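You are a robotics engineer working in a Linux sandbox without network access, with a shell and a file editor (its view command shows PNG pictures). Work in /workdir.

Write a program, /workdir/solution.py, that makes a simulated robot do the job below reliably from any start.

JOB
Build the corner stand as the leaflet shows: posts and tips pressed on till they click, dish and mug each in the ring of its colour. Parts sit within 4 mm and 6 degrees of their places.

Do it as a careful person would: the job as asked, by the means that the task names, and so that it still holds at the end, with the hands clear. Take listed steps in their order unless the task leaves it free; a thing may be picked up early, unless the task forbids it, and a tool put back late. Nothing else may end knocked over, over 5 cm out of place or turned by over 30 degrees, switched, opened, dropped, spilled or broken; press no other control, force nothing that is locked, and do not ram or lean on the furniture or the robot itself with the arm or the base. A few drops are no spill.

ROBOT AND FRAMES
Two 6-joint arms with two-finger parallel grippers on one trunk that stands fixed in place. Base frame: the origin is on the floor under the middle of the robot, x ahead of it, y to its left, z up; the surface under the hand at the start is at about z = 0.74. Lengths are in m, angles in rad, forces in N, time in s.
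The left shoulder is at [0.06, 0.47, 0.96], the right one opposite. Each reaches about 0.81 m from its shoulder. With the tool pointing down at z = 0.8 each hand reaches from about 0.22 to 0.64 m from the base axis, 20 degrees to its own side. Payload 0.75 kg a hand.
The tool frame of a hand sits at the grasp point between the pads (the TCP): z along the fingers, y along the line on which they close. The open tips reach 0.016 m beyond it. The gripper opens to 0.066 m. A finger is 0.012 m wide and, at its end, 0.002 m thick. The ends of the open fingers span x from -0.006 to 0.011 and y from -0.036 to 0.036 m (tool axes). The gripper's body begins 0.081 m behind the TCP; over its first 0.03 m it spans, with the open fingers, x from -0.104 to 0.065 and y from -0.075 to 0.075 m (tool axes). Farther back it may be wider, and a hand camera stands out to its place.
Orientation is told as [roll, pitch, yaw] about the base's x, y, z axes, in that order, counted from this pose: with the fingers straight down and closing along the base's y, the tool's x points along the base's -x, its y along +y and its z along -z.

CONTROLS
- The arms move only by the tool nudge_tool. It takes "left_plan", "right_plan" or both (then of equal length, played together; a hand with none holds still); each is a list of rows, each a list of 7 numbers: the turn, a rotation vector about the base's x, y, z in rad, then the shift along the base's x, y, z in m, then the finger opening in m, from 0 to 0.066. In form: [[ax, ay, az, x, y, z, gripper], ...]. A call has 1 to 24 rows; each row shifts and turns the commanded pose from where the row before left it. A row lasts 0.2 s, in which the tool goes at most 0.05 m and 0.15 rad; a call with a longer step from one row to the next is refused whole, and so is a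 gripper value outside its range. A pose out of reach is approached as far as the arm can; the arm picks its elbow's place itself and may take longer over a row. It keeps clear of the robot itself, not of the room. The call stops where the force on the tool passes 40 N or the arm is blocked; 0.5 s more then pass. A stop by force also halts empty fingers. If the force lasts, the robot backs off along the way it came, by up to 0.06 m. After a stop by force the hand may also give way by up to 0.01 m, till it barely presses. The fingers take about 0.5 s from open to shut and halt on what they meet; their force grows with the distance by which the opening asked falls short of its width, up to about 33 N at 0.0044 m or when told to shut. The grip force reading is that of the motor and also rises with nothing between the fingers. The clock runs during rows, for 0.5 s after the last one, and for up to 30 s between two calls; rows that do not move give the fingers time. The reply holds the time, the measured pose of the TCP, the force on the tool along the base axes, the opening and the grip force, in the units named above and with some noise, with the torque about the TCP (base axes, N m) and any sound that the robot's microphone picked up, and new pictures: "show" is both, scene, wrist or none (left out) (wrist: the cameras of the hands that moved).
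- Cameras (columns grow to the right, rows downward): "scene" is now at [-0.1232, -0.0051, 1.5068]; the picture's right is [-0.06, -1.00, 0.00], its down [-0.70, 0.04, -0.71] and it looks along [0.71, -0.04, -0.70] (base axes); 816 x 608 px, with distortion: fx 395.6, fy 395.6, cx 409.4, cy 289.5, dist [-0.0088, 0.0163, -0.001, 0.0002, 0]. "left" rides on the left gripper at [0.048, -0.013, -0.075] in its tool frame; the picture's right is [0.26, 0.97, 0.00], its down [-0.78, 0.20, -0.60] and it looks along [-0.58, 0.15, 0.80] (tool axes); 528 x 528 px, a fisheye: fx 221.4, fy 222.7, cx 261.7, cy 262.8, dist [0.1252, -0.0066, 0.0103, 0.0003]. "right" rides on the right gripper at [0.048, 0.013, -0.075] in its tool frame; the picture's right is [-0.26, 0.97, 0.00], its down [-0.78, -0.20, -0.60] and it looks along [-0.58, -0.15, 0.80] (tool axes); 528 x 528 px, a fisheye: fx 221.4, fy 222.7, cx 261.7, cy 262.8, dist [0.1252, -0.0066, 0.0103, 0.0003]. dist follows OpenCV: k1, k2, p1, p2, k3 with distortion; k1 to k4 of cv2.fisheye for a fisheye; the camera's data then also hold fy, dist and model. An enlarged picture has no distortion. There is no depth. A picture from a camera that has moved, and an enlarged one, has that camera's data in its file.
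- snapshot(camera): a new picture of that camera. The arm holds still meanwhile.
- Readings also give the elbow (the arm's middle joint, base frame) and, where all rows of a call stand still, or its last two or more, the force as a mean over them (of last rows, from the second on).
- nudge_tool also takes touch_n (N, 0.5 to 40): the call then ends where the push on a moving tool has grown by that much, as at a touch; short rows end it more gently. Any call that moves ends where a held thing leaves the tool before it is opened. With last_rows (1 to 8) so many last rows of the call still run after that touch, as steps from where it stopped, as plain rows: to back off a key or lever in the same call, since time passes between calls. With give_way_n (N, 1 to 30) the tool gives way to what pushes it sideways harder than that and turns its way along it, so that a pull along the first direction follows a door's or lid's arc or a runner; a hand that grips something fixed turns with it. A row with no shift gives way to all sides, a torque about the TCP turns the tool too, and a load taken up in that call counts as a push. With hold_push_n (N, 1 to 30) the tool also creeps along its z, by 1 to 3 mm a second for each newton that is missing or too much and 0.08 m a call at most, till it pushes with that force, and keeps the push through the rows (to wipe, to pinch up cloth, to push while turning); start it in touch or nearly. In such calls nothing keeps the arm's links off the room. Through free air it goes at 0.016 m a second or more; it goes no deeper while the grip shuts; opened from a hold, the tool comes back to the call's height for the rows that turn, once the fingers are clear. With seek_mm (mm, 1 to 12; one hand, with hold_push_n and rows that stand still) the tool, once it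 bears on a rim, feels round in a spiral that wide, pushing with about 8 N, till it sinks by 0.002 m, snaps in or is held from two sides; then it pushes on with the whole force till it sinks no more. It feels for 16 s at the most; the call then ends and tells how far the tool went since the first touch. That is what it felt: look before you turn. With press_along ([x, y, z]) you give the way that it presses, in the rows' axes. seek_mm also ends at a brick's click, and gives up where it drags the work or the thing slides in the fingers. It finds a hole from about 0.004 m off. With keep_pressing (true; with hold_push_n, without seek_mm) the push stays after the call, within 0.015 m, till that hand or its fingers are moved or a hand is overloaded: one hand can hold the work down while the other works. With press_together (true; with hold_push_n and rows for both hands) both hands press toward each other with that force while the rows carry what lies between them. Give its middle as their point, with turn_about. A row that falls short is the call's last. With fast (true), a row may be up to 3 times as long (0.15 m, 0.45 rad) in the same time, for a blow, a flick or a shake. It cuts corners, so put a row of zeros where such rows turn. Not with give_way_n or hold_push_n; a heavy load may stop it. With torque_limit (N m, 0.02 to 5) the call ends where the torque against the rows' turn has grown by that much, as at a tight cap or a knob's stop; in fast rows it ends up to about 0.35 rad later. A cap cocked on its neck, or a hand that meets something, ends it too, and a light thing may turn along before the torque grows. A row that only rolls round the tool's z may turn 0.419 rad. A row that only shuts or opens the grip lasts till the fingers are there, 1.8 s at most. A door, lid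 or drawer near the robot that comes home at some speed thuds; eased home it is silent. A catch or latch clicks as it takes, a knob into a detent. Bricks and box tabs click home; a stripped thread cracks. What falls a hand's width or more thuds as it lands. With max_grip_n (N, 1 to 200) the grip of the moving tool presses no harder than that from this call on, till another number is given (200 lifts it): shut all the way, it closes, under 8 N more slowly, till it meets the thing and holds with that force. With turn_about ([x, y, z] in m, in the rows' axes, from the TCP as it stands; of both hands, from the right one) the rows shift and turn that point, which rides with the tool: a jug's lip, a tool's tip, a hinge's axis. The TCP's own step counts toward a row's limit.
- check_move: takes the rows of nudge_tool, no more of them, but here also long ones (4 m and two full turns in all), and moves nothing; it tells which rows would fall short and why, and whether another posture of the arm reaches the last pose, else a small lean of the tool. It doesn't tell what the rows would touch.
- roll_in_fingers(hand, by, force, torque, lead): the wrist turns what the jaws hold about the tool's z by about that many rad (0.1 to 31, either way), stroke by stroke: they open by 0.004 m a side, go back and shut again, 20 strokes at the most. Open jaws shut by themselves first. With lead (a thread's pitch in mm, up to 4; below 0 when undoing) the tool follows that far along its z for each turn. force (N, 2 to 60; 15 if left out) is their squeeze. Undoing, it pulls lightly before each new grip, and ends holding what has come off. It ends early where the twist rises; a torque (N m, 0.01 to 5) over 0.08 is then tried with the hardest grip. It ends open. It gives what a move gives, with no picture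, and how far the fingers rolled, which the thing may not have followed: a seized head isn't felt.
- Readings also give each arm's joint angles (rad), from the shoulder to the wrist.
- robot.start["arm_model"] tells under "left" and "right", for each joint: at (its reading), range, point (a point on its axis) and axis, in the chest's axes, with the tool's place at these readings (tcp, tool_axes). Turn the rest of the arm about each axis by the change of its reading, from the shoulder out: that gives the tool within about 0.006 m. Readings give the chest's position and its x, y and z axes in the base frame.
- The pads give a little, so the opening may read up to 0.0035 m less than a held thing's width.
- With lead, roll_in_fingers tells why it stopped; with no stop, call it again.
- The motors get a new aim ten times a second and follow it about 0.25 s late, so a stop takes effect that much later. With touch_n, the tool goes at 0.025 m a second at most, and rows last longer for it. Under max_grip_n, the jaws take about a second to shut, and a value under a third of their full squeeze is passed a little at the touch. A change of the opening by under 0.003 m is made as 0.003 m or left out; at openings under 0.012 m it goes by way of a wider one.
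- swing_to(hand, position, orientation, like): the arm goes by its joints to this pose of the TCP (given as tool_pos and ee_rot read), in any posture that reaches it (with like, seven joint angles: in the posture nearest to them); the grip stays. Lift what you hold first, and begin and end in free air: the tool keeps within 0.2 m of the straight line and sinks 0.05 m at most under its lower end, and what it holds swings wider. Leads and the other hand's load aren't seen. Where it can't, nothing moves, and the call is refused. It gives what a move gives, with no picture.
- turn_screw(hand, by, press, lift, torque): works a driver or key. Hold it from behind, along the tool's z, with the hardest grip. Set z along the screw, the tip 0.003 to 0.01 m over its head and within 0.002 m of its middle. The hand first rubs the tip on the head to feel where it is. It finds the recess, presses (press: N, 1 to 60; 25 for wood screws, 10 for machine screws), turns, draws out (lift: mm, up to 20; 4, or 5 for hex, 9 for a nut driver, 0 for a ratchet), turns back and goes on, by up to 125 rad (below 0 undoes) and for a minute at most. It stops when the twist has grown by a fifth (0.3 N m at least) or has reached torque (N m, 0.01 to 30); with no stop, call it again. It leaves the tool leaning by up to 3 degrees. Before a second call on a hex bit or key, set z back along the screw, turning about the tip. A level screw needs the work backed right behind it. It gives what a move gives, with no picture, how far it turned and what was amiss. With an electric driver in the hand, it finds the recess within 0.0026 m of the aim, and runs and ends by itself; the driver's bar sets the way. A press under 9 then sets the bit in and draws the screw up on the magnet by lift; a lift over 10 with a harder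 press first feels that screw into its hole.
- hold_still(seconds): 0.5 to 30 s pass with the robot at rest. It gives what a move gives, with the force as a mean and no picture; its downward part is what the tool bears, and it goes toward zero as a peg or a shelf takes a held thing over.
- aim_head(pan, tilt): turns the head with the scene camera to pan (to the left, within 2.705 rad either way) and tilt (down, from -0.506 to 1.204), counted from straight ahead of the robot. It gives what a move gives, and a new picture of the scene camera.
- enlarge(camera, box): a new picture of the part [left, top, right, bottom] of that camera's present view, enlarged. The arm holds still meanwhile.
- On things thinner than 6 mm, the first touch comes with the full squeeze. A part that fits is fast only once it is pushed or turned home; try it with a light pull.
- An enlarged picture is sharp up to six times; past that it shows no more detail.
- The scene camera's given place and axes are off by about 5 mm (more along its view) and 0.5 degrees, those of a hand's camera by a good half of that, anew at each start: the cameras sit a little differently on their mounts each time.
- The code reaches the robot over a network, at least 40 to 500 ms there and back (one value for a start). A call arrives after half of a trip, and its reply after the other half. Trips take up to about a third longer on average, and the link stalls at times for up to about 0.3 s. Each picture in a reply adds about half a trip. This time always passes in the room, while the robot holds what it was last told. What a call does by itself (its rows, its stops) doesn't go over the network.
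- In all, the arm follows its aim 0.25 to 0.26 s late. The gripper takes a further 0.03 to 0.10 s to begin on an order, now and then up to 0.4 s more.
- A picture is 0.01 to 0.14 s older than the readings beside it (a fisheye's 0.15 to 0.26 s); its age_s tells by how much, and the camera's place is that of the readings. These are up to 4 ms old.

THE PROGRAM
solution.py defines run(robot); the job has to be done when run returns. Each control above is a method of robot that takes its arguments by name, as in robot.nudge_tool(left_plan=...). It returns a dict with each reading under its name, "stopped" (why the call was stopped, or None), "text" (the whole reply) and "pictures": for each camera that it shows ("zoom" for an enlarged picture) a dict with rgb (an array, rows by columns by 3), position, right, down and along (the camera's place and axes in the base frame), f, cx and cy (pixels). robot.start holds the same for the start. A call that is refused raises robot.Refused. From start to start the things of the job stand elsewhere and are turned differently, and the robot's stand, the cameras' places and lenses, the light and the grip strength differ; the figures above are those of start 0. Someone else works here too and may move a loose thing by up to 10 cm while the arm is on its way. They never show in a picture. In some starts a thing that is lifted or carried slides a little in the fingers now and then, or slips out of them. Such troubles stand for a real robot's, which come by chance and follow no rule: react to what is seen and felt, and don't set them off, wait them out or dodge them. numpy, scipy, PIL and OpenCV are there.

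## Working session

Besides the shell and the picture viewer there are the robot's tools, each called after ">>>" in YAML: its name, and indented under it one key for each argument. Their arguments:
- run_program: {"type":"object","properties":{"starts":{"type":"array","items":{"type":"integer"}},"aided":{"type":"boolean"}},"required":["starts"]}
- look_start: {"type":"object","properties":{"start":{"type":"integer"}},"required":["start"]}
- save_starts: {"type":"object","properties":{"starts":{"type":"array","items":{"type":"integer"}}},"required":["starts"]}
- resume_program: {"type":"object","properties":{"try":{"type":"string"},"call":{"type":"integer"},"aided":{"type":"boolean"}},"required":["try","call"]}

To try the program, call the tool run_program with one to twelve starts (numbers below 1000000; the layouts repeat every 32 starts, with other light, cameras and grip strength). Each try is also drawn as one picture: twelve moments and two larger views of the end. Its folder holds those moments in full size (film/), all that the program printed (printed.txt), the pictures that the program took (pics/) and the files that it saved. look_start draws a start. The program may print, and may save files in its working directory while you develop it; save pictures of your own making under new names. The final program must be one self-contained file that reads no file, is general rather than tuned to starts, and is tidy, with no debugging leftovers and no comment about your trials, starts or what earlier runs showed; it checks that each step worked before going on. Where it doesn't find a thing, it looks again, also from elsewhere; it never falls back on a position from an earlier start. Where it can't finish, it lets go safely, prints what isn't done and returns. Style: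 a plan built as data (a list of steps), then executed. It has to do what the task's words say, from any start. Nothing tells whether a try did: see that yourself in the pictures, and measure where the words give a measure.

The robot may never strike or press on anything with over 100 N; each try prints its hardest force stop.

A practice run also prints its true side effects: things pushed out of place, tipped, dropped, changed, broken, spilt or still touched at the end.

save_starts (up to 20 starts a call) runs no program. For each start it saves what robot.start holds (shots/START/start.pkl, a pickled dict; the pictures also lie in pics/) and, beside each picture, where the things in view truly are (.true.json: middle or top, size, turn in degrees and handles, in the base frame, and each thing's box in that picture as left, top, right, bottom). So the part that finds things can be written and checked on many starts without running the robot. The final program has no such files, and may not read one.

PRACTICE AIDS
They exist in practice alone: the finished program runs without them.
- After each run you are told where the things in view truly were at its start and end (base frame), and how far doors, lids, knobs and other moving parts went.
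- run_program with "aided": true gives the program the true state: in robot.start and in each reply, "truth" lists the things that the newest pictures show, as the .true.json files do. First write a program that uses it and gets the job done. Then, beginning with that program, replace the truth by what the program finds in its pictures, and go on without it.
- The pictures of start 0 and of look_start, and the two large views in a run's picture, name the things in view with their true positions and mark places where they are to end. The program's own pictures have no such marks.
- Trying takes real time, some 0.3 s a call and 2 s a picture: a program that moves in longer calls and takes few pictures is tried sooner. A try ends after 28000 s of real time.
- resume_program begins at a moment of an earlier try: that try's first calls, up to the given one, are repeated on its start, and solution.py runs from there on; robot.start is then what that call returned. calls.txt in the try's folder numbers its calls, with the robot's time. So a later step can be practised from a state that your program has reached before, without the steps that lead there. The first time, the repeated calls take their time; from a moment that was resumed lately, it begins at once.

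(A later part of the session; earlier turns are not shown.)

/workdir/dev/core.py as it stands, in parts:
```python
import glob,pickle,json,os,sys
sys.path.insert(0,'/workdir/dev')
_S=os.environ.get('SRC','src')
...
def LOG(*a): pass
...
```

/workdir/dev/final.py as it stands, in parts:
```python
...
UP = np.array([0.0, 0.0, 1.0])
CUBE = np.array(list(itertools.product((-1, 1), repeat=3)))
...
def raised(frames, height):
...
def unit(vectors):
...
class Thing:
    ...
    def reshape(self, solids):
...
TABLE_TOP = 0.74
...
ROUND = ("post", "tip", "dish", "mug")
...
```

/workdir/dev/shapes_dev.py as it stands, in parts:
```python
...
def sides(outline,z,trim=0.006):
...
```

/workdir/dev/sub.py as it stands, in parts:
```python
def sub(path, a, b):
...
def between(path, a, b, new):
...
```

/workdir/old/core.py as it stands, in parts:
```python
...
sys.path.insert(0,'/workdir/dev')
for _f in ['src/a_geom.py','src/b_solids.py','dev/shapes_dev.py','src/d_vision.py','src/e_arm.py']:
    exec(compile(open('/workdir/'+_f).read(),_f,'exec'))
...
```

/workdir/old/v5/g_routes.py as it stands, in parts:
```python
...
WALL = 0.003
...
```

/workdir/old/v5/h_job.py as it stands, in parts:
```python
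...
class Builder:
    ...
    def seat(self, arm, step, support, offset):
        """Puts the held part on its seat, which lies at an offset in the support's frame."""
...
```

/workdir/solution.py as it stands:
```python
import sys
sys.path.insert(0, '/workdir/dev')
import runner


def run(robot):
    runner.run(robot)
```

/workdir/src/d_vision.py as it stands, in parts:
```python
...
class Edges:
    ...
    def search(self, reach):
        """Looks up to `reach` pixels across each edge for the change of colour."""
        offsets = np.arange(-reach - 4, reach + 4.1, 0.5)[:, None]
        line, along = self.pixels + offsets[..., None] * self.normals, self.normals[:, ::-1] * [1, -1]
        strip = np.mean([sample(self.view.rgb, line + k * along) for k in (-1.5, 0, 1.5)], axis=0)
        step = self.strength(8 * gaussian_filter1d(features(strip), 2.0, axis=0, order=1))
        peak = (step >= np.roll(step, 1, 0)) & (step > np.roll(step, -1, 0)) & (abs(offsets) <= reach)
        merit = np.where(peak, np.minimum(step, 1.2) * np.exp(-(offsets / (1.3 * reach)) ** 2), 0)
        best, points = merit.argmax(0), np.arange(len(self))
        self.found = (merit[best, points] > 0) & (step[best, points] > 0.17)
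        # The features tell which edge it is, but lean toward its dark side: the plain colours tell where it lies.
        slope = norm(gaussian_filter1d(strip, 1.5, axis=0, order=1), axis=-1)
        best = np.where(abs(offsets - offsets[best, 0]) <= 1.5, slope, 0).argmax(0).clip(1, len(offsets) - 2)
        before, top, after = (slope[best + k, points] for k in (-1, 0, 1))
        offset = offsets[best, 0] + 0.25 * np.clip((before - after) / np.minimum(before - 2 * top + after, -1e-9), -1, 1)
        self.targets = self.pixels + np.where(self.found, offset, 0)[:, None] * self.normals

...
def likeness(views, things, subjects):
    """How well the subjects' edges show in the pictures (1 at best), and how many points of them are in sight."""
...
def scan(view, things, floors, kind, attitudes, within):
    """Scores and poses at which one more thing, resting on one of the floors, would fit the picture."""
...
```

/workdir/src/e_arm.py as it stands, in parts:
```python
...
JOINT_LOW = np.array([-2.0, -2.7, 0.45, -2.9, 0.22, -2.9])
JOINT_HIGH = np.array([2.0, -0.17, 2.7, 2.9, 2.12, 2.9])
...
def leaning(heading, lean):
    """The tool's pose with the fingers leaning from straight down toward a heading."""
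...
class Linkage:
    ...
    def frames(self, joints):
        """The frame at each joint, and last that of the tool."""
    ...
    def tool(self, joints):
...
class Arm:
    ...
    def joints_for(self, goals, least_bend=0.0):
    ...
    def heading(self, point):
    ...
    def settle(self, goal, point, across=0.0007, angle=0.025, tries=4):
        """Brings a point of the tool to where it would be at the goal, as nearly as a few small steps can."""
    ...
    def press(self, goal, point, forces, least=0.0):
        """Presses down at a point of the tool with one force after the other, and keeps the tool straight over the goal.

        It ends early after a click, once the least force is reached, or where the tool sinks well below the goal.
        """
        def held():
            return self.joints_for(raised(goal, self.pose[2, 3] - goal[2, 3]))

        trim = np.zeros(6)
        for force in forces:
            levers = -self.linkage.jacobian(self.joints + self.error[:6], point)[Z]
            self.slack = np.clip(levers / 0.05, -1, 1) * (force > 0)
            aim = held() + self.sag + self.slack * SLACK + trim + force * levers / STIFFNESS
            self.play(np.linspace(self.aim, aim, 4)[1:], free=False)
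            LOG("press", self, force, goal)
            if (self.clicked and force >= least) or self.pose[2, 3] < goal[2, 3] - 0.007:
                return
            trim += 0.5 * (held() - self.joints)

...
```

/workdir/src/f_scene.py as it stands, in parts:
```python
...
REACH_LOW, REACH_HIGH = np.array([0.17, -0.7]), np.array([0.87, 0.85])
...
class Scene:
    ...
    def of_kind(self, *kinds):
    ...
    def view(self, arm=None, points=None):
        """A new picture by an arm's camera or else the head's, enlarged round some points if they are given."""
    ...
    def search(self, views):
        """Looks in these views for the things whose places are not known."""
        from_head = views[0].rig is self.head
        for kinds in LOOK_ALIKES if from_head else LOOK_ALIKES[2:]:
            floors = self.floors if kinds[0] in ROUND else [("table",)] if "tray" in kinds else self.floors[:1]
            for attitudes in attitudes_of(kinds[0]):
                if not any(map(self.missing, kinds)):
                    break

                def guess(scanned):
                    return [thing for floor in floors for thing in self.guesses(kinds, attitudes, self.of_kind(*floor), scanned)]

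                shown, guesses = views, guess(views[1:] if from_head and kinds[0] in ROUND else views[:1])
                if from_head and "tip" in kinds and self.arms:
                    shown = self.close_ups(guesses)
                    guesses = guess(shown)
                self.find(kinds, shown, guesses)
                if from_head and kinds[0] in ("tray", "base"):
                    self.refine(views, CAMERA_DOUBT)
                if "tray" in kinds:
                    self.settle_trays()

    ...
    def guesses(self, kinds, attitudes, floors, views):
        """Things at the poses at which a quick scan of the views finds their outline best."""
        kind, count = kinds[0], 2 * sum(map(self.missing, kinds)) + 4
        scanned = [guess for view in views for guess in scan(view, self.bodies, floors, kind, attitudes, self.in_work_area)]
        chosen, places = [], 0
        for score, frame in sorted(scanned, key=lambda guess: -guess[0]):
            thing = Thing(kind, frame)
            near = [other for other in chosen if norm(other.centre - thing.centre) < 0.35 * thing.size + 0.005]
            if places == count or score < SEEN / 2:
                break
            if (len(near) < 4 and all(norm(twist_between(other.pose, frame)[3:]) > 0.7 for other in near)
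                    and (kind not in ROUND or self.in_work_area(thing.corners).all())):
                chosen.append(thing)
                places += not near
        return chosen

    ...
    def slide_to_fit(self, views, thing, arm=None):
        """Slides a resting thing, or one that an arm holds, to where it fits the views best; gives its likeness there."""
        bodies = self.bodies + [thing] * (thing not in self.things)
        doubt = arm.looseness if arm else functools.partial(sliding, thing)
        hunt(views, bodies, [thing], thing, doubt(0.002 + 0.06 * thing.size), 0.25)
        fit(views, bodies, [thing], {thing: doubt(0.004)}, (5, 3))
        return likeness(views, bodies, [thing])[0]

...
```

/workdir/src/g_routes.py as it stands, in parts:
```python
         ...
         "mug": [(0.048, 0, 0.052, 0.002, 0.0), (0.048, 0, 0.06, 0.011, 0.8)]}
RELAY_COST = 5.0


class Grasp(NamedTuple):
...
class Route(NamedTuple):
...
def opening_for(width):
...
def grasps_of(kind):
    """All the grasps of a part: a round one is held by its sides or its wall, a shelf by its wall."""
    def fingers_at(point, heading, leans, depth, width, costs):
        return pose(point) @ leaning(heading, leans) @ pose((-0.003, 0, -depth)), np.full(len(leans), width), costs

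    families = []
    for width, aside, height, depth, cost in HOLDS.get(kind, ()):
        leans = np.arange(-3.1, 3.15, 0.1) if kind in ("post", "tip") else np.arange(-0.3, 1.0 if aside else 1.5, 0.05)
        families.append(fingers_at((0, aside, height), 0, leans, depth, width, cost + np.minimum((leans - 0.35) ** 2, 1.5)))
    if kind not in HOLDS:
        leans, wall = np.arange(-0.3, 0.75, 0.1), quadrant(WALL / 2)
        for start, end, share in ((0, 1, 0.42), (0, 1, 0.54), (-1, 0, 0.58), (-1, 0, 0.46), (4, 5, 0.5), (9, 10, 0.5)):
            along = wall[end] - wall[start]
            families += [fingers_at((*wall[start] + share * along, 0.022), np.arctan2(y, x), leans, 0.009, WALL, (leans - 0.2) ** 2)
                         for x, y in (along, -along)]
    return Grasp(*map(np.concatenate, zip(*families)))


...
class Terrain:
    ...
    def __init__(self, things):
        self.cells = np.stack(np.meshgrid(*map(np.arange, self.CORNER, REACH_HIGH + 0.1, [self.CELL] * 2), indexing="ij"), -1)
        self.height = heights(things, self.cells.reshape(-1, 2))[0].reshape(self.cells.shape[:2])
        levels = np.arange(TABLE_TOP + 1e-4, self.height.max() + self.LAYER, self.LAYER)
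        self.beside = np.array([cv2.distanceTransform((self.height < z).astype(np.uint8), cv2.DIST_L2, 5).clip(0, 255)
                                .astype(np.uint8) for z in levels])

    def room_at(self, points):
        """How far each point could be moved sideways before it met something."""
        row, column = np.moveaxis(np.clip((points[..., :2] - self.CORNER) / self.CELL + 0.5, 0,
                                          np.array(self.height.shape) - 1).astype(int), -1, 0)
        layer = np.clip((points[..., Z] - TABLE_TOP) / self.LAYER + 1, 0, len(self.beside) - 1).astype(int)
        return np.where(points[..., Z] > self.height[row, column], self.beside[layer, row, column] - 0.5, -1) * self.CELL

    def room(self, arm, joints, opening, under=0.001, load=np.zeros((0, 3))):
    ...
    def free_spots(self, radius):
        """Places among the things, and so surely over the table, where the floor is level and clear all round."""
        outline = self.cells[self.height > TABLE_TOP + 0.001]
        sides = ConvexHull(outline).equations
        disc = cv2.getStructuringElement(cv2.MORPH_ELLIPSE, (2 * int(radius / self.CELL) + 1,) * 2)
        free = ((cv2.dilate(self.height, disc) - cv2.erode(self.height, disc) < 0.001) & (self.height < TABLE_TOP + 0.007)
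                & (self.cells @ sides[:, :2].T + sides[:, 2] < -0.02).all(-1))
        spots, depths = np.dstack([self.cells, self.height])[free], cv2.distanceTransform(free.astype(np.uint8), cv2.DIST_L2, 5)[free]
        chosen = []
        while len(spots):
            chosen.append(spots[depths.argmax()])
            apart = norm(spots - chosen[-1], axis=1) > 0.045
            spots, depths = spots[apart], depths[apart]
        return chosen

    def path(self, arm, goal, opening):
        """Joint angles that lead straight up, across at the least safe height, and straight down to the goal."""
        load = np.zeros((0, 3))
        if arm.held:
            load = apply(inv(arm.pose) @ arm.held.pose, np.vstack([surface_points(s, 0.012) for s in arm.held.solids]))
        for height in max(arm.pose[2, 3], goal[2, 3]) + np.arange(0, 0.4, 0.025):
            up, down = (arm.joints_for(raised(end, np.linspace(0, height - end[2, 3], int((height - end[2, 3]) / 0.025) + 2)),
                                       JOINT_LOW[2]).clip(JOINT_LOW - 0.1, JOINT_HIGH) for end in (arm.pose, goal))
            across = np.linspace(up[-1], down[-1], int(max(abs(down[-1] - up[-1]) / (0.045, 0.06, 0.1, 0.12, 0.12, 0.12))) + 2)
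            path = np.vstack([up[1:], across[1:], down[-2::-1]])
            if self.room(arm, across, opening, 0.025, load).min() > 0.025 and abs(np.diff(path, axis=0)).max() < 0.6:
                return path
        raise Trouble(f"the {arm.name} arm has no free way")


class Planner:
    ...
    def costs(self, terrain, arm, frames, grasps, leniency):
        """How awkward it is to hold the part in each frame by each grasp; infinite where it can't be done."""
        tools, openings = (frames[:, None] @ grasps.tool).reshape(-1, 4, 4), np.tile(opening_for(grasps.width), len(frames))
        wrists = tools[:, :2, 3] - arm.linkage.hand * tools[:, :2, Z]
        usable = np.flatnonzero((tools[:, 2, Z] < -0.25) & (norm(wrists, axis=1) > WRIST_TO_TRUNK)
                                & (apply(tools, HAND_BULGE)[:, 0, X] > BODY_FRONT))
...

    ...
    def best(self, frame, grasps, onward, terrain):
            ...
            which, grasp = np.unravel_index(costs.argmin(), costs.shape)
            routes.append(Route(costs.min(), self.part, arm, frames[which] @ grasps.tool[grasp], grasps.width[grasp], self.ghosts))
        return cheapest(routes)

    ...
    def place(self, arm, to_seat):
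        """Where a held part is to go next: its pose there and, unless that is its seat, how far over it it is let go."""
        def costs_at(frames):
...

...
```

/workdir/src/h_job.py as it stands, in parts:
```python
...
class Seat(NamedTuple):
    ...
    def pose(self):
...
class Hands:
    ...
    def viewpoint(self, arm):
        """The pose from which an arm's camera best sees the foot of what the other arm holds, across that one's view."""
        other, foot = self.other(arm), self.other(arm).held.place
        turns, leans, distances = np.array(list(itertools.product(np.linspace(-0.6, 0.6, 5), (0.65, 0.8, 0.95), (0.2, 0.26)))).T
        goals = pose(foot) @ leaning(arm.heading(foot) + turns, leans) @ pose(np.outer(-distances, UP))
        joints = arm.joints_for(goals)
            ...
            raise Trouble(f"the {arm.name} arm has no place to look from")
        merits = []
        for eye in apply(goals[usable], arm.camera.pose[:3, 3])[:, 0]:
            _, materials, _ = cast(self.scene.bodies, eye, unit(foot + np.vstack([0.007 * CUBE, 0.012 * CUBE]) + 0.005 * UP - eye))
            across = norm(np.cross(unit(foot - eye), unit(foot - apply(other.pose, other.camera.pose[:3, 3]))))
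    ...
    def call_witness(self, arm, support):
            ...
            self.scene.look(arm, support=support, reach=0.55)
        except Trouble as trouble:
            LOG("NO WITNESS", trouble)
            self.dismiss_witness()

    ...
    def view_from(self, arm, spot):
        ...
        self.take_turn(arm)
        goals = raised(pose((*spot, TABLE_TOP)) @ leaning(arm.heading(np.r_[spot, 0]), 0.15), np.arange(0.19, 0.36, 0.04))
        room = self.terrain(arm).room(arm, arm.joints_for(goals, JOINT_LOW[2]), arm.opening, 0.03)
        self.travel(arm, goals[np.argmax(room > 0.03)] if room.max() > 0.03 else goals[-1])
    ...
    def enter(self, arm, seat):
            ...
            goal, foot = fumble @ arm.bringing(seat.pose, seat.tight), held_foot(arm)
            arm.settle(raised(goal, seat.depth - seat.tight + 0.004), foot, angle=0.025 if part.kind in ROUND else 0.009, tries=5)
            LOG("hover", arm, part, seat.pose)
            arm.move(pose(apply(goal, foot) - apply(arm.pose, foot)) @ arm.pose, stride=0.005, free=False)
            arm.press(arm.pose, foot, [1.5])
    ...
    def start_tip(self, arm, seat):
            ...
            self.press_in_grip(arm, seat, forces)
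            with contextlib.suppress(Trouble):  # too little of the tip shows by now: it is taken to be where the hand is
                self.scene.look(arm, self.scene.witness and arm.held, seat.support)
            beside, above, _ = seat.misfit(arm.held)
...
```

```bash
cd /workdir; cat > /tmp/e1.py <<'EOF'
import sys; sys.path.insert(0,'/workdir/dev')
from sub import *
sub('src/d_vision.py','''        offset = offsets[best, 0] + 0.25 * np.clip((before - after) / np.minimum(before - 2 * top + after, -1e-9), -1, 1)
''','''        bend = np.minimum(before - 2 * top + after, -1e-9)
        offset = offsets[best, 0] + 0.25 * np.clip((before - after) / bend, -1, 1)
''')
sub('src/e_arm.py','Presses down at a point of the tool with one force after the other, and keeps the tool straight over the goal.','Presses down at a point of the tool with one force after the other, keeping it straight over the goal.')
sub('src/f_scene.py','''                    return [thing for floor in floors for thing in self.guesses(kinds, attitudes, self.of_kind(*floor), scanned)]
''','''                    return [thing for floor in floors
                            for thing in self.guesses(kinds, attitudes, self.of_kind(*floor), scanned)]
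''')
sub('src/f_scene.py','''        scanned = [guess for view in views for guess in scan(view, self.bodies, floors, kind, attitudes, self.in_work_area)]
''','''        scanned = [guess for view in views
                   for guess in scan(view, self.bodies, floors, kind, attitudes, self.in_work_area)]
''')
sub('src/f_scene.py','Slides a resting thing, or one that an arm holds, to where it fits the views best; gives its likeness there.','Slides a resting thing, or one that an arm holds, to where it fits the views best; gives its likeness.')
sub('src/g_routes.py','''        families.append(fingers_at((0, aside, height), 0, leans, depth, width, cost + np.minimum((leans - 0.35) ** 2, 1.5)))
''','''        costs = cost + np.minimum((leans - 0.35) ** 2, 1.5)
        families.append(fingers_at((0, aside, height), 0, leans, depth, width, costs))
''')
sub('src/g_routes.py','''            families += [fingers_at((*wall[start] + share * along, 0.022), np.arctan2(y, x), leans, 0.009, WALL, (leans - 0.2) ** 2)
''','''            point = (*wall[start] + share * along, 0.022)
            families += [fingers_at(point, np.arctan2(y, x), leans, 0.009, WALL, (leans - 0.2) ** 2)
''')
sub('src/g_routes.py','''        self.cells = np.stack(np.meshgrid(*map(np.arange, self.CORNER, REACH_HIGH + 0.1, [self.CELL] * 2), indexing="ij"), -1)
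''','''        marks = map(np.arange, self.CORNER, REACH_HIGH + 0.1, [self.CELL] * 2)
        self.cells = np.stack(np.meshgrid(*marks, indexing="ij"), -1)
''')
sub('src/g_routes.py','''        return np.where(points[..., Z] > self.height[row, column], self.beside[layer, row, column] - 0.5, -1) * self.CELL
''','''        above = points[..., Z] > self.height[row, column]
        return np.where(above, self.beside[layer, row, column] - 0.5, -1) * self.CELL
''')
sub('src/g_routes.py','''        free = ((cv2.dilate(self.height, disc) - cv2.erode(self.height, disc) < 0.001) & (self.height < TABLE_TOP + 0.007)
                & (self.cells @ sides[:, :2].T + sides[:, 2] < -0.02).all(-1))
        spots, depths = np.dstack([self.cells, self.height])[free], cv2.distanceTransform(free.astype(np.uint8), cv2.DIST_L2, 5)[free]
''','''        free = ((cv2.dilate(self.height, disc) - cv2.erode(self.height, disc) < 0.001)
                & (self.height < TABLE_TOP + 0.007) & (self.cells @ sides[:, :2].T + sides[:, 2] < -0.02).all(-1))
        spots = np.dstack([self.cells, self.height])[free]
        depths = cv2.distanceTransform(free.astype(np.uint8), cv2.DIST_L2, 5)[free]
''')
between('src/g_routes.py','''        for height in max(arm.pose[2, 3], goal[2, 3])''','''            path = np.vstack''','''
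        def rising(end, rise):
            line = raised(end, np.linspace(0, rise, int(rise / 0.025) + 2))
            return arm.joints_for(line, JOINT_LOW[2]).clip(JOINT_LOW - 0.1, JOINT_HIGH)

        for height in max(arm.pose[2, 3], goal[2, 3]) + np.arange(0, 0.4, 0.025):
            up, down = (rising(end, height - end[2, 3]) for end in (arm.pose, goal))
            across = np.linspace(up[-1], down[-1], int(max(abs(down[-1] - up[-1]) / JOINT_STRIDES)) + 2)
''')
sub('src/g_routes.py','''RELAY_COST = 5.0
''','''RELAY_COST = 5.0
JOINT_STRIDES = np.array([0.045, 0.06, 0.1, 0.12, 0.12, 0.12])
''')
sub('src/g_routes.py','''        tools, openings = (frames[:, None] @ grasps.tool).reshape(-1, 4, 4), np.tile(opening_for(grasps.width), len(frames))
''','''        tools = (frames[:, None] @ grasps.tool).reshape(-1, 4, 4)
        openings = np.tile(opening_for(grasps.width), len(frames))
''')
sub('src/g_routes.py','''            routes.append(Route(costs.min(), self.part, arm, frames[which] @ grasps.tool[grasp], grasps.width[grasp], self.ghosts))
''','''            tool = frames[which] @ grasps.tool[grasp]
            routes.append(Route(costs.min(), self.part, arm, tool, grasps.width[grasp], self.ghosts))
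''')
sub('src/g_routes.py','Where a held part is to go next: its pose there and, unless that is its seat, how far over it it is let go.','Where a held part is to go next: its pose there and, unless that is its seat, the height to let go at.')
sub('src/h_job.py',"The pose from which an arm's camera best sees the foot of what the other arm holds, across that one's view.","The pose from which an arm best sees the foot of what the other arm holds, across that one's view.")
sub('src/h_job.py','''        turns, leans, distances = np.array(list(itertools.product(np.linspace(-0.6, 0.6, 5), (0.65, 0.8, 0.95), (0.2, 0.26)))).T
''','''        choices = itertools.product(np.linspace(-0.6, 0.6, 5), (0.65, 0.8, 0.95), (0.2, 0.26))
        turns, leans, distances = np.array(list(choices)).T
''')
sub('src/h_job.py','''        merits = []
''','''        merits, round_foot = [], foot + np.vstack([0.007 * CUBE, 0.012 * CUBE]) + 0.005 * UP
''')
sub('src/h_job.py','unit(foot + np.vstack([0.007 * CUBE, 0.012 * CUBE]) + 0.005 * UP - eye))','unit(round_foot - eye))')
sub('src/h_job.py','''        goals = raised(pose((*spot, TABLE_TOP)) @ leaning(arm.heading(np.r_[spot, 0]), 0.15), np.arange(0.19, 0.36, 0.04))
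''','''        point = np.r_[spot, TABLE_TOP]
        goals = raised(pose(point) @ leaning(arm.heading(point), 0.15), np.arange(0.19, 0.36, 0.04))
''')
sub('src/h_job.py','''            arm.settle(raised(goal, seat.depth - seat.tight + 0.004), foot, angle=0.025 if part.kind in ROUND else 0.009, tries=5)
''','''            arm.settle(raised(goal, seat.depth - seat.tight + 0.004), foot,
                       angle=0.025 if part.kind in ROUND else 0.009, tries=5)
''')
sub('src/h_job.py','''            with contextlib.suppress(Trouble):  # too little of the tip shows by now: it is taken to be where the hand is
''','''            with contextlib.suppress(Trouble):  # if too little of the tip shows, it is taken to be where the hand is
''')
sub('src/h_job.py','''        except Trouble as trouble:
            LOG("NO WITNESS", trouble)
''','''        except Trouble:
            LOG("NO WITNESS", sys.exc_info()[1])
''')
sub('src/f_scene.py','''                if from_head and "tip" in kinds and self.arms:''','''                if from_head and "tip" in kinds and self.arms:''')
EOF
python3 /tmp/e1.py; grep -n "import" dev/core.py | head; python3 dev/build.py; grep -A3 "NO WITNESS" runs/038_start20/dev.log; sed -n '/mug on the x/,$p' runs/038_start20/dev.log | head -30 | cut -c1-200
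```

```text
1:import glob,pickle,json,os,sys
6:from devlib import load, Rec
10:from mont import mont
40:    from scipy.spatial import cKDTree
unused local edges eye
2050 lines; longest 120 ; over 120: 0
157  614 NO WITNESS the right arm has no place to look from
160  620   look#21 q [0.85 0.73] hand [-0.3  0.6 -0.   0.1 -0.1 -0.3]  inhand [-1.6 -0.9 -0.1  0.6 -0.7 -0.6] err [-0.1  0.4  0.3] tilt 6
164  629   look#22 q [0.84 0.74] hand [ 0.1  0.6 -0.2 -0.1  0.   0. ]  inhand [ 0.   0.1 -0.2 -0.1  0.2  0.1] err [-0.7  1.   0.4] tilt 0
168  636   look#23 q [0.83 0.69] hand [ 0.1  0.2 -0.1  0.   0.1  0. ]  inhand [ 0.   0.  -0.2 -0.   0.2  0. ] err [-0.   0.6  0.1] tilt 0
743 1976 ROUTE mug on the x right cost 7.6 lean 0.70 w48 [ 0.705 -0.163  0.74 ] [ 0.44 -0.28  0.61  0.09  0.49 -0.18]
749 1993   look#104 q [0.61 0.55] hand [ 0.2 -0.2 -1.  -0.1 -0.1  0.2]  part [ 1.7 -1.3 -0. ] err [ 3.  -1.7 -0. ] tilt 0
752 1997   look#105 q [ 0.13 -0.02] hand [ 0.3  0.1  0.  -0.  -0.   0.1]  part [-0.1 -0.4 -0. ] err [-6.1 50.9 -0. ] tilt 0
752 1997 PRINT Trouble: the right camera does not show the things near it where expected
762 2013 follow base (0.01,) 0.6847857 0.75937665 [ 0.0007  0.0006  0.     -0.      0.0001 -0.0008]
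762 2015 recheck mug q-0.00 share0.99
762 2017 found mug 0.73 [ 0.712 -0.215  0.778] axis [0. 0. 1.] [-3.8  6.2 -0. ]
762 2020 ROUTE mug on the x right cost 7.3 lean 0.70 w48 [ 0.712 -0.215  0.74 ] [ 0.47 -0.3   0.65 -0.52  0.57  0.76]
766 2033   look#106 q [0.59 0.59] hand [-0.2  0.4 -1.   0.1  0.   0. ]  part [ 2.2 -3.2 -0. ] err [ 0.2 -4.9 -0. ] tilt 0
769 2036   look#107 q [0.55 0.55] hand [ 0.  -0.  -0.4  0.  -0.   0. ]  part [ 0.  -0.1 -0. ] err [ 0.2 -5.  -0. ] tilt 0
773 2041   grasp miss [-0.3 -0.   1.6 -0.4  0.2 -0.2]
775 2047  deliver stop [0.398 0.025 0.74 ] gap 45.6 [ 0.78 -0.42  0.89  0.77  1.   -1.72]
780 2063   look#108 q [0.78 0.73] hand [-0.2  1.9 -1.   0.2  0.   0.1]  inhand [-1.9  0.1 -0.1  0.3 -0.3  0.5] err [ 0.1 -0.3  0.4] tilt 1
784 2071   look#109 q [0.69 0.59] hand [-0.4  0.2 -0.2 -0.1 -0.1  0.1]  inhand [ 0.2 -0.  -0.1  0.1  0.2 -0.1] err [-0.1 -0.3  0.3] tilt 0
788 2078   press 0 [ 0.1 -0.3  0.1 -0.1 -0.   0. ] F [0.4 0.1 0.4]
790 2081 ROUTE mug on the x left cost 0.2 lean 0.35 w48 [0.399 0.026 0.74 ] [-0.92 -0.64  1.2   0.03  0.7  -0.26]
796 2096   look#110 q [0.8  0.73] hand [-0.6  1.2 -1.5  0.1 -0.1  0.1]  part [-0.6 -0.8  0. ] err [-0.2 -1.6 -0. ] tilt 0
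799 2101   look#111 q [0.73 0.72] hand [-0.5  0.1  0.  -0.  -0.2 -0. ]  part [-0.5 -0.   0. ] err [-1.1 -1.  -0. ] tilt 0
804 2107   grasp miss [-0.2  1.1 -2.5 -0.4 -0.2 -0.1]
806 2110  deliver seat [0.512 0.168 0.961] gap 46.7 [-0.57 -0.93  0.94 -0.07  1.24 -0.04]
810 2122   look#112 q [0.76 0.5 ] hand [ 0.9  1.2 -0.   0.1  0.  -0.3]  inhand [ 0.2 -0.2 -0.6  0.1  0.3 -0.1] err [ 2.7 -0.1 -0.9] tilt 0
814 2132   look#113 q [0.75 0.5 ] hand [ 0.2  0.5  0.   0.1  0.1 -0. ]  inhand [-0.7 -0.   0.2  0.  -0.5 -0. ] err [ 3.6 -0.5 -0.9] tilt 1
818 2142   look#114 q [0.75 0.5 ] hand [ 0.3  0.2 -0.1 -0.   0.   0.1]  inhand [-0.  -0.2  0.1  0.1  0.  -0.1] err [ 3.8 -1.  -0.5] tilt 1
823 2151   hover [-0.5 -0.5  9.3  0.3  0.5 -0.1]
825 2156   press 1.5 [ 0.2 -0.1 -0.1 -0.1 -0.2  0. ] F [ 2.3 -1.7  9.9]
828 2163   look#115 q [0.72 0.42] hand [ 0.2  0.5 -0.2 -0.1  0.1 -0.1]  inhand [ 0.1  0.4 -0.1 -0.3  0.1  0.1] err [ 3.4 -0.8 -0.6] tilt 0
828 2163   down [ 0.9 -0.5  0.5  0.1  0.1 -0.4]
829 2170   press 0 [ 0.3 -0.2  0.2 -0.2 -0.2  0. ] F [ 3.4 -1.5  1.6]
834 2178   look#116 q [0.7  0.69] hand [ 0.4  0.3  0.4  0.   0.  -0.1]  part [0.7 0.3 0.7] err [ 3.4 -0.  -0.4] tilt 0
834 2178   down [ 1.6 -0.5  0.7  0.5  0.  -1. ]
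```

```bash
cd /workdir; cp dev/final.py solution.py; python3 -m pyflakes solution.py 2>&1 | head
```

```text
python3.13: No module named pyflakes
```

>>> run_program:
  starts: [1000,1002,1006,1007,1010,1013,1017,1019]

```text
start 1000: the program ran to its end; ended at 1244 s after 820 calls; force stops 0; side effects: none; picture: runs/039_start1000/film.png
truly, at the start (base frame, m): marble stand base middle [0.417, 0.054, 0.756], turned -96.0 degrees; soap shelf middle [0.364, 0.27, 0.759], turned -93.0 degrees; mug shelf middle [0.534, 0.26, 0.758], turned -93.0 degrees; round soap dish middle [0.563, -0.167, 0.757], turned -90.0 degrees; tooth mug middle [0.676, -0.285, 0.777], turned -78.0 degrees; bamboo post middle [0.48, -0.155, 0.792], turned -90.0 degrees; bamboo post middle [0.48, -0.21, 0.792], turned -90.0 degrees; bamboo post middle [0.48, -0.265, 0.792], turned -90.0 degrees; bamboo post middle [0.415, -0.155, 0.792], turned -90.0 degrees; bamboo post middle [0.415, -0.21, 0.792], turned -90.0 degrees; bamboo post middle [0.415, -0.265, 0.792], turned -90.0 degrees; post tip middle [0.408, -0.091, 0.751], turned 91.0 degrees; post tip middle [0.288, -0.154, 0.756], turned -40.0 degrees; post tip middle [0.348, -0.145, 0.756], turned -28.0 degrees; black post tray middle [0.445, -0.21, 0.747], turned -90.0 degrees; black shelf tray middle [0.449, 0.265, 0.745], turned -93.0 degrees
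truly, at the end (base frame, m): marble stand base middle [0.417, 0.054, 0.756], turned -96.0 degrees; soap shelf middle [0.416, 0.055, 0.86], turned -96.0 degrees; mug shelf middle [0.416, 0.055, 0.96], turned -95.0 degrees; round soap dish middle [0.422, 0.059, 0.871], turned -110.0 degrees; tooth mug middle [0.423, 0.061, 0.999], turned -83.0 degrees; bamboo post middle [0.467, -0.004, 0.807], turned -123.0 degrees; bamboo post middle [0.37, 0.115, 0.807], turned -143.0 degrees; bamboo post middle [0.478, 0.105, 0.807], turned -169.0 degrees; bamboo post middle [0.467, -0.004, 0.909], turned -126.0 degrees; bamboo post middle [0.369, 0.115, 0.909], turned 175.0 degrees; bamboo post middle [0.477, 0.105, 0.909], turned 174.0 degrees; post tip middle [0.368, 0.116, 0.975], turned 41.0 degrees; post tip middle [0.477, 0.105, 0.975], turned -17.0 degrees; post tip middle [0.466, -0.003, 0.975], turned -107.0 degrees
The stand is built.

start 1002: the program ran to its end; ended at 1195 s after 756 calls; force stops 0; side effects: none; picture: runs/039_start1002/film.png
truly, at the start (base frame, m): marble stand base middle [0.432, 0.065, 0.756], turned -92.0 degrees; soap shelf middle [0.36, 0.32, 0.759], turned -90.0 degrees; mug shelf middle [0.53, 0.32, 0.758], turned -90.0 degrees; round soap dish middle [0.562, -0.122, 0.757], turned -90.0 degrees; tooth mug middle [0.587, -0.229, 0.782], turned 78.0 degrees; bamboo post middle [0.479, -0.11, 0.792], turned -90.0 degrees; bamboo post middle [0.479, -0.165, 0.792], turned -90.0 degrees; bamboo post middle [0.48, -0.22, 0.792], turned -90.0 degrees; bamboo post middle [0.414, -0.111, 0.792], turned -90.0 degrees; bamboo post middle [0.414, -0.166, 0.792], turned -90.0 degrees; bamboo post middle [0.415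, -0.221, 0.792], turned -90.0 degrees; post tip middle [0.426, -0.045, 0.751], turned 121.0 degrees; post tip middle [0.322, -0.175, 0.756], turned -123.0 degrees; post tip middle [0.378, -0.167, 0.756], turned 89.0 degrees; black post tray middle [0.444, -0.165, 0.747], turned -90.0 degrees; black shelf tray middle [0.445, 0.32, 0.745], turned -90.0 degrees
truly, at the end (base frame, m): marble stand base middle [0.432, 0.065, 0.756], turned -93.0 degrees; soap shelf middle [0.431, 0.064, 0.86], turned -93.0 degrees; mug shelf middle [0.43, 0.064, 0.96], turned -93.0 degrees; round soap dish middle [0.437, 0.069, 0.871], turned -14.0 degrees; tooth mug middle [0.437, 0.071, 0.999], turned 46.0 degrees; bamboo post middle [0.485, 0.009, 0.807], turned -137.0 degrees; bamboo post middle [0.382, 0.123, 0.807], turned -122.0 degrees; bamboo post middle [0.484, 0.009, 0.909], turned 178.0 degrees; bamboo post middle [0.381, 0.123, 0.909], turned 177.0 degrees; post tip middle [0.38, 0.123, 0.975], turned 75.0 degrees; post tip middle [0.489, 0.118, 0.975], turned -77.0 degrees; post tip middle [0.484, 0.009, 0.975], turned 15.0 degrees; black shelf tray middle [0.445, 0.32, 0.745], turned -90.0 degrees
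The stand is built.

start 1006: the program ran to its end; ended at 1650 s after 828 calls; force stops 0; side effects: none; picture: runs/039_start1006/film.png
truly, at the start (base frame, m): marble stand base middle [0.457, 0.048, 0.756], turned -96.0 degrees; soap shelf middle [0.34, 0.24, 0.759], turned -86.0 degrees; mug shelf middle [0.51, 0.252, 0.758], turned -86.0 degrees; round soap dish middle [0.563, -0.167, 0.757], turned -90.0 degrees; tooth mug middle [0.557, -0.278, 0.782], turned 93.0 degrees; bamboo post middle [0.48, -0.155, 0.792], turned -90.0 degrees; bamboo post middle [0.48, -0.21, 0.792], turned -90.0 degrees; bamboo post middle [0.48, -0.265, 0.792], turned -90.0 degrees; bamboo post middle [0.415, -0.155, 0.792], turned -90.0 degrees; bamboo post middle [0.415, -0.21, 0.792], turned -90.0 degrees; bamboo post middle [0.415, -0.265, 0.792], turned -90.0 degrees; post tip middle [0.3, -0.244, 0.756], turned 1.0 degrees; post tip middle [0.428, -0.105, 0.751], turned 126.0 degrees; post tip middle [0.57, -0.089, 0.751], turned 134.0 degrees; black post tray middle [0.445, -0.21, 0.747], turned -90.0 degrees; black shelf tray middle [0.425, 0.246, 0.745], turned -86.0 degrees
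truly, at the end (base frame, m): marble stand base middle [0.457, 0.048, 0.756], turned -96.0 degrees; soap shelf middle [0.457, 0.048, 0.86], turned -95.0 degrees; mug shelf middle [0.457, 0.049, 0.96], turned -95.0 degrees; round soap dish middle [0.462, 0.054, 0.871], turned -36.0 degrees; tooth mug middle [0.464, 0.055, 0.999], turned -149.0 degrees; bamboo post middle [0.508, -0.01, 0.807], turned -40.0 degrees; bamboo post middle [0.41, 0.109, 0.807], turned 66.0 degrees; bamboo post middle [0.508, -0.01, 0.909], turned 26.0 degrees; bamboo post middle [0.41, 0.109, 0.909], turned 67.0 degrees; post tip middle [0.518, 0.099, 0.975], turned 26.0 degrees; post tip middle [0.41, 0.109, 0.975], turned 121.0 degrees; post tip middle [0.508, -0.009, 0.975], turned 113.0 degrees; black shelf tray middle [0.425, 0.246, 0.745], turned -86.0 degrees
The stand is built.

start 1007: the program ran to its end; ended at 1345 s after 794 calls; force stops 0; side effects: none; picture: runs/039_start1007/film.png
truly, at the start (base frame, m): marble stand base middle [0.51, 0.015, 0.756], turned -68.0 degrees; soap shelf middle [0.401, 0.252, 0.759], turned -92.0 degrees; mug shelf middle [0.571, 0.247, 0.758], turned -92.0 degrees; round soap dish middle [0.613, -0.167, 0.757], turned -90.0 degrees; tooth mug middle [0.596, -0.256, 0.782], turned -15.0 degrees; bamboo post middle [0.53, -0.155, 0.792], turned -90.0 degrees; bamboo post middle [0.53, -0.21, 0.792], turned -90.0 degrees; bamboo post middle [0.53, -0.265, 0.792], turned -90.0 degrees; bamboo post middle [0.465, -0.155, 0.792], turned -90.0 degrees; bamboo post middle [0.465, -0.21, 0.792], turned -90.0 degrees; bamboo post middle [0.465, -0.265, 0.792], turned -90.0 degrees; post tip middle [0.337, -0.177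, 0.756], turned -90.0 degrees; post tip middle [0.369, -0.094, 0.751], turned -42.0 degrees; post tip middle [0.412, -0.274, 0.756], turned 147.0 degrees; black post tray middle [0.495, -0.21, 0.747], turned -90.0 degrees; black shelf tray middle [0.486, 0.25, 0.745], turned -92.0 degrees
truly, at the end (base frame, m): marble stand base middle [0.509, 0.015, 0.756], turned -67.0 degrees; soap shelf middle [0.51, 0.015, 0.86], turned -67.0 degrees; mug shelf middle [0.51, 0.014, 0.96], turned -67.0 degrees; round soap dish middle [0.514, 0.024, 0.871], turned -41.0 degrees; tooth mug middle [0.515, 0.022, 0.999], turned -66.0 degrees; bamboo post middle [0.539, 0.088, 0.807], turned -124.0 degrees; bamboo post middle [0.439, 0.046, 0.807], turned -113.0 degrees; bamboo post middle [0.439, 0.046, 0.909], turned -173.0 degrees; bamboo post middle [0.54, 0.088, 0.909], turned -173.0 degrees; post tip middle [0.44, 0.045, 0.975], turned 23.0 degrees; post tip middle [0.54, 0.087, 0.975], turned -18.0 degrees; post tip middle [0.582, -0.013, 0.975], turned 24.0 degrees
Trouble: the fingers did not close on the tip
Trouble: the right camera does not show the mug where expected
The stand is built.

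start 1010: the program ran to its end; ended at 1155 s after 746 calls; force stops 0; side effects: none; picture: runs/039_start1010/film.png
truly, at the start (base frame, m): marble stand base middle [0.499, -0.002, 0.756], turned -89.0 degrees; soap shelf middle [0.415, 0.221, 0.759], turned -90.0 degrees; mug shelf middle [0.585, 0.219, 0.758], turned -90.0 degrees; round soap dish middle [0.613, -0.217, 0.757], turned -90.0 degrees; tooth mug middle [0.613, -0.323, 0.782], turned 22.0 degrees; bamboo post middle [0.53, -0.205, 0.792], turned -90.0 degrees; bamboo post middle [0.53, -0.26, 0.792], turned -90.0 degrees; bamboo post middle [0.53, -0.315, 0.792], turned -90.0 degrees; bamboo post middle [0.465, -0.205, 0.792], turned -90.0 degrees; bamboo post middle [0.465, -0.26, 0.792], turned -90.0 degrees; bamboo post middle [0.465, -0.315, 0.792], turned -90.0 degrees; post tip middle [0.499, -0.142, 0.751], turned -61.0 degrees; post tip middle [0.435, -0.14, 0.751], turned 169.0 degrees; post tip middle [0.428, -0.201, 0.756], turned 34.0 degrees; black shelf tray middle [0.5, 0.22, 0.745], turned -90.0 degrees; black post tray middle [0.495, -0.26, 0.747], turned -90.0 degrees
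truly, at the end (base frame, m): marble stand base middle [0.499, -0.003, 0.756], turned -89.0 degrees; soap shelf middle [0.499, -0.003, 0.86], turned -89.0 degrees; mug shelf middle [0.498, -0.002, 0.96], turned -89.0 degrees; round soap dish middle [0.504, 0.004, 0.871], turned -30.0 degrees; tooth mug middle [0.505, 0.006, 0.999], turned -7.0 degrees; bamboo post middle [0.556, -0.055, 0.807], turned -148.0 degrees; bamboo post middle [0.554, 0.054, 0.807], turned -134.0 degrees; bamboo post middle [0.445, 0.052, 0.807], turned -151.0 degrees; bamboo post middle [0.445, 0.052, 0.909], turned -164.0 degrees; bamboo post middle [0.556, -0.055, 0.909], turned 176.0 degrees; bamboo post middle [0.554, 0.054, 0.909], turned -179.0 degrees; post tip middle [0.445, 0.053, 0.975], turned -151.0 degrees; post tip middle [0.554, 0.054, 0.975], turned -176.0 degrees; post tip middle [0.555, -0.055, 0.975], turned -57.0 degrees
The stand is built.

start 1013: the program ran to its end; ended at 1415 s after 796 calls; force stops 0; side effects: none; picture: runs/039_start1013/film.png
truly, at the start (base frame, m): marble stand base middle [0.456, 0.099, 0.756], turned -66.0 degrees; soap shelf middle [0.346, 0.317, 0.759], turned -92.0 degrees; mug shelf middle [0.515, 0.312, 0.758], turned -92.0 degrees; round soap dish middle [0.563, -0.117, 0.757], turned -90.0 degrees; tooth mug middle [0.545, -0.195, 0.782], turned 52.0 degrees; bamboo post middle [0.48, -0.105, 0.792], turned -90.0 degrees; bamboo post middle [0.48, -0.16, 0.792], turned -90.0 degrees; bamboo post middle [0.48, -0.215, 0.792], turned -90.0 degrees; bamboo post middle [0.415, -0.105, 0.792], turned -90.0 degrees; bamboo post middle [0.415, -0.16, 0.792], turned -90.0 degrees; bamboo post middle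 [0.415, -0.215, 0.792], turned -90.0 degrees; post tip middle [0.294, -0.041, 0.751], turned -44.0 degrees; post tip middle [0.308, -0.172, 0.756], turned 176.0 degrees; post tip middle [0.289, -0.228, 0.756], turned -149.0 degrees; black post tray middle [0.445, -0.16, 0.747], turned -90.0 degrees; black shelf tray middle [0.431, 0.314, 0.745], turned -92.0 degrees
truly, at the end (base frame, m): marble stand base middle [0.456, 0.099, 0.756], turned -65.0 degrees; soap shelf middle [0.455, 0.1, 0.86], turned -65.0 degrees; mug shelf middle [0.455, 0.1, 0.96], turned -65.0 degrees; round soap dish middle [0.459, 0.108, 0.871], turned 8.0 degrees; tooth mug middle [0.458, 0.11, 0.999], turned 1.0 degrees; bamboo post middle [0.384, 0.128, 0.807], turned -111.0 degrees; bamboo post middle [0.384, 0.128, 0.909], turned 41.0 degrees; bamboo post middle [0.483, 0.174, 0.807], turned -155.0 degrees; bamboo post middle [0.483, 0.174, 0.909], turned 24.0 degrees; bamboo post middle [0.528, 0.075, 0.909], turned 55.0 degrees; post tip middle [0.482, 0.175, 0.975], turned 27.0 degrees; post tip middle [0.528, 0.076, 0.975], turned -162.0 degrees; post tip middle [0.383, 0.129, 0.975], turned 117.0 degrees; black shelf tray middle [0.431, 0.314, 0.745], turned -92.0 degrees
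Trouble: the right camera does not show the dish where expected
The stand is built.

start 1017: the program ran to its end; ended at 1266 s after 827 calls; force stops 0; side effects: none; picture: runs/039_start1017/film.png
truly, at the start (base frame, m): marble stand base middle [0.413, 0.169, 0.756], turned -101.0 degrees; soap shelf middle [0.354, 0.4, 0.759], turned -93.0 degrees; mug shelf middle [0.524, 0.393, 0.758], turned -93.0 degrees; round soap dish middle [0.563, -0.017, 0.757], turned -90.0 degrees; tooth mug middle [0.578, -0.107, 0.782], turned -91.0 degrees; bamboo post middle [0.48, -0.005, 0.792], turned -90.0 degrees; bamboo post middle [0.48, -0.06, 0.792], turned -90.0 degrees; bamboo post middle [0.48, -0.115, 0.792], turned -90.0 degrees; bamboo post middle [0.415, -0.005, 0.792], turned -90.0 degrees; bamboo post middle [0.415, -0.06, 0.792], turned -90.0 degrees; bamboo post middle [0.415, -0.115, 0.792], turned -90.0 degrees; post tip middle [0.288, -0.059, 0.756], turned 56.0 degrees; post tip middle [0.35, -0.119, 0.756], turned 136.0 degrees; post tip middle [0.431, 0.057, 0.751], turned -140.0 degrees; black post tray middle [0.445, -0.06, 0.747], turned -90.0 degrees; black shelf tray middle [0.439, 0.396, 0.745], turned -93.0 degrees
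truly, at the end (base frame, m): marble stand base middle [0.413, 0.17, 0.756], turned -101.0 degrees; soap shelf middle [0.413, 0.17, 0.86], turned -101.0 degrees; mug shelf middle [0.414, 0.17, 0.96], turned -101.0 degrees; round soap dish middle [0.42, 0.175, 0.871], turned -168.0 degrees; tooth mug middle [0.421, 0.175, 0.999], turned -27.0 degrees; bamboo post middle [0.479, 0.214, 0.807], turned -125.0 degrees; bamboo post middle [0.372, 0.235, 0.807], turned -173.0 degrees; bamboo post middle [0.372, 0.235, 0.909], turned 154.0 degrees; bamboo post middle [0.458, 0.107, 0.807], turned -74.0 degrees; bamboo post middle [0.479, 0.214, 0.909], turned -91.0 degrees; bamboo post middle [0.458, 0.107, 0.909], turned -104.0 degrees; post tip middle [0.458, 0.107, 0.975], turned 76.0 degrees; post tip middle [0.373, 0.235, 0.975], turned -158.0 degrees; post tip middle [0.48, 0.214, 0.975], turned -90.0 degrees; black shelf tray middle [0.439, 0.396, 0.745], turned -93.0 degrees
The stand is built.

start 1019: the program ran to its end; ended at 2348 s after 1122 calls; force stops 2, the hardest at 42 N; side effects: none; picture: runs/039_start1019/film.png
truly, at the start (base frame, m): marble stand base middle [0.457, 0.12, 0.756], turned -79.0 degrees; soap shelf middle [0.342, 0.357, 0.759], turned -91.0 degrees; mug shelf middle [0.512, 0.355, 0.758], turned -91.0 degrees; round soap dish middle [0.551, -0.062, 0.757], turned -16.0 degrees; tooth mug middle [0.563, -0.153, 0.782], turned -90.0 degrees; bamboo post middle [0.48, -0.055, 0.792], turned -90.0 degrees; bamboo post middle [0.48, -0.11, 0.792], turned -90.0 degrees; bamboo post middle [0.48, -0.165, 0.792], turned -90.0 degrees; bamboo post middle [0.415, -0.055, 0.792], turned -90.0 degrees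; bamboo post middle [0.415, -0.11, 0.792], turned -90.0 degrees; bamboo post middle [0.415, -0.165, 0.792], turned -90.0 degrees; post tip middle [0.429, 0.007, 0.751], turned 112.0 degrees; post tip middle [0.354, -0.121, 0.756], turned 28.0 degrees; post tip middle [0.288, -0.11, 0.756], turned 64.0 degrees; black post tray middle [0.445, -0.11, 0.747], turned -90.0 degrees; black shelf tray middle [0.427, 0.356, 0.745], turned -91.0 degrees
truly, at the end (base frame, m): marble stand base middle [0.457, 0.121, 0.756], turned -79.0 degrees; soap shelf middle [0.457, 0.121, 0.86], turned -78.0 degrees; mug shelf middle [0.493, 0.054, 0.782], turned -18.0 degrees; round soap dish middle [0.462, 0.129, 0.871], turned 63.0 degrees; tooth mug middle [0.579, -0.159, 0.782], turned -83.0 degrees; bamboo post middle [0.501, 0.187, 0.807], turned -149.0 degrees; bamboo post middle [0.501, 0.187, 0.909], turned -135.0 degrees; bamboo post middle [0.394, 0.165, 0.909], turned 24.0 degrees; bamboo post middle [0.522, 0.08, 0.807], turned -94.0 degrees; bamboo post middle [0.394, 0.165, 0.807], turned 71.0 degrees; bamboo post middle [0.523, 0.08, 0.909], turned 28.0 degrees; post tip middle [0.486, 0.036, 0.861], turned 163.0 degrees; post tip middle [0.487, 0.355, 0.756], turned -128.0 degrees; post tip middle [0.369, -0.212, 0.754], turned 39.0 degrees; black shelf tray middle [0.429, 0.356, 0.745], turned -91.0 degrees
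Trouble: the fingers did not close on the post
Trouble: the left arm stopped: stopped in row 3 (left hand): the force on the tool passed its limit at 42 N (the readings are from after the stop); the commanded pose is now the measured one
Trouble: the left arm stopped: stopped in row 1 (left hand): the force on the tool passed its limit at 40 N (the readings are from after the stop); the commanded pose is now the measured one
Trouble: the fingers did not close on the tip
Trouble: the tip is another way round
Trouble: the left arm stopped: left hand out of reach, approached as far as the arm can
Trouble: the left camera does not show the mug shelf where expected
Trouble: the left camera does not show the things near it where expected
Trouble: the left camera does not show the mug shelf where expected
Trouble: the left camera does not show the things near it where expected
Trouble: the left camera does not show the things near it where expected
Trouble: the left camera does not show the mug shelf where expected
Trouble: the left camera does not show the things near it where expected
Trouble: the left camera does not show the things near it where expected
Not done: tip on the mug shelf, tip on the mug shelf, mug on the mug shelf
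```

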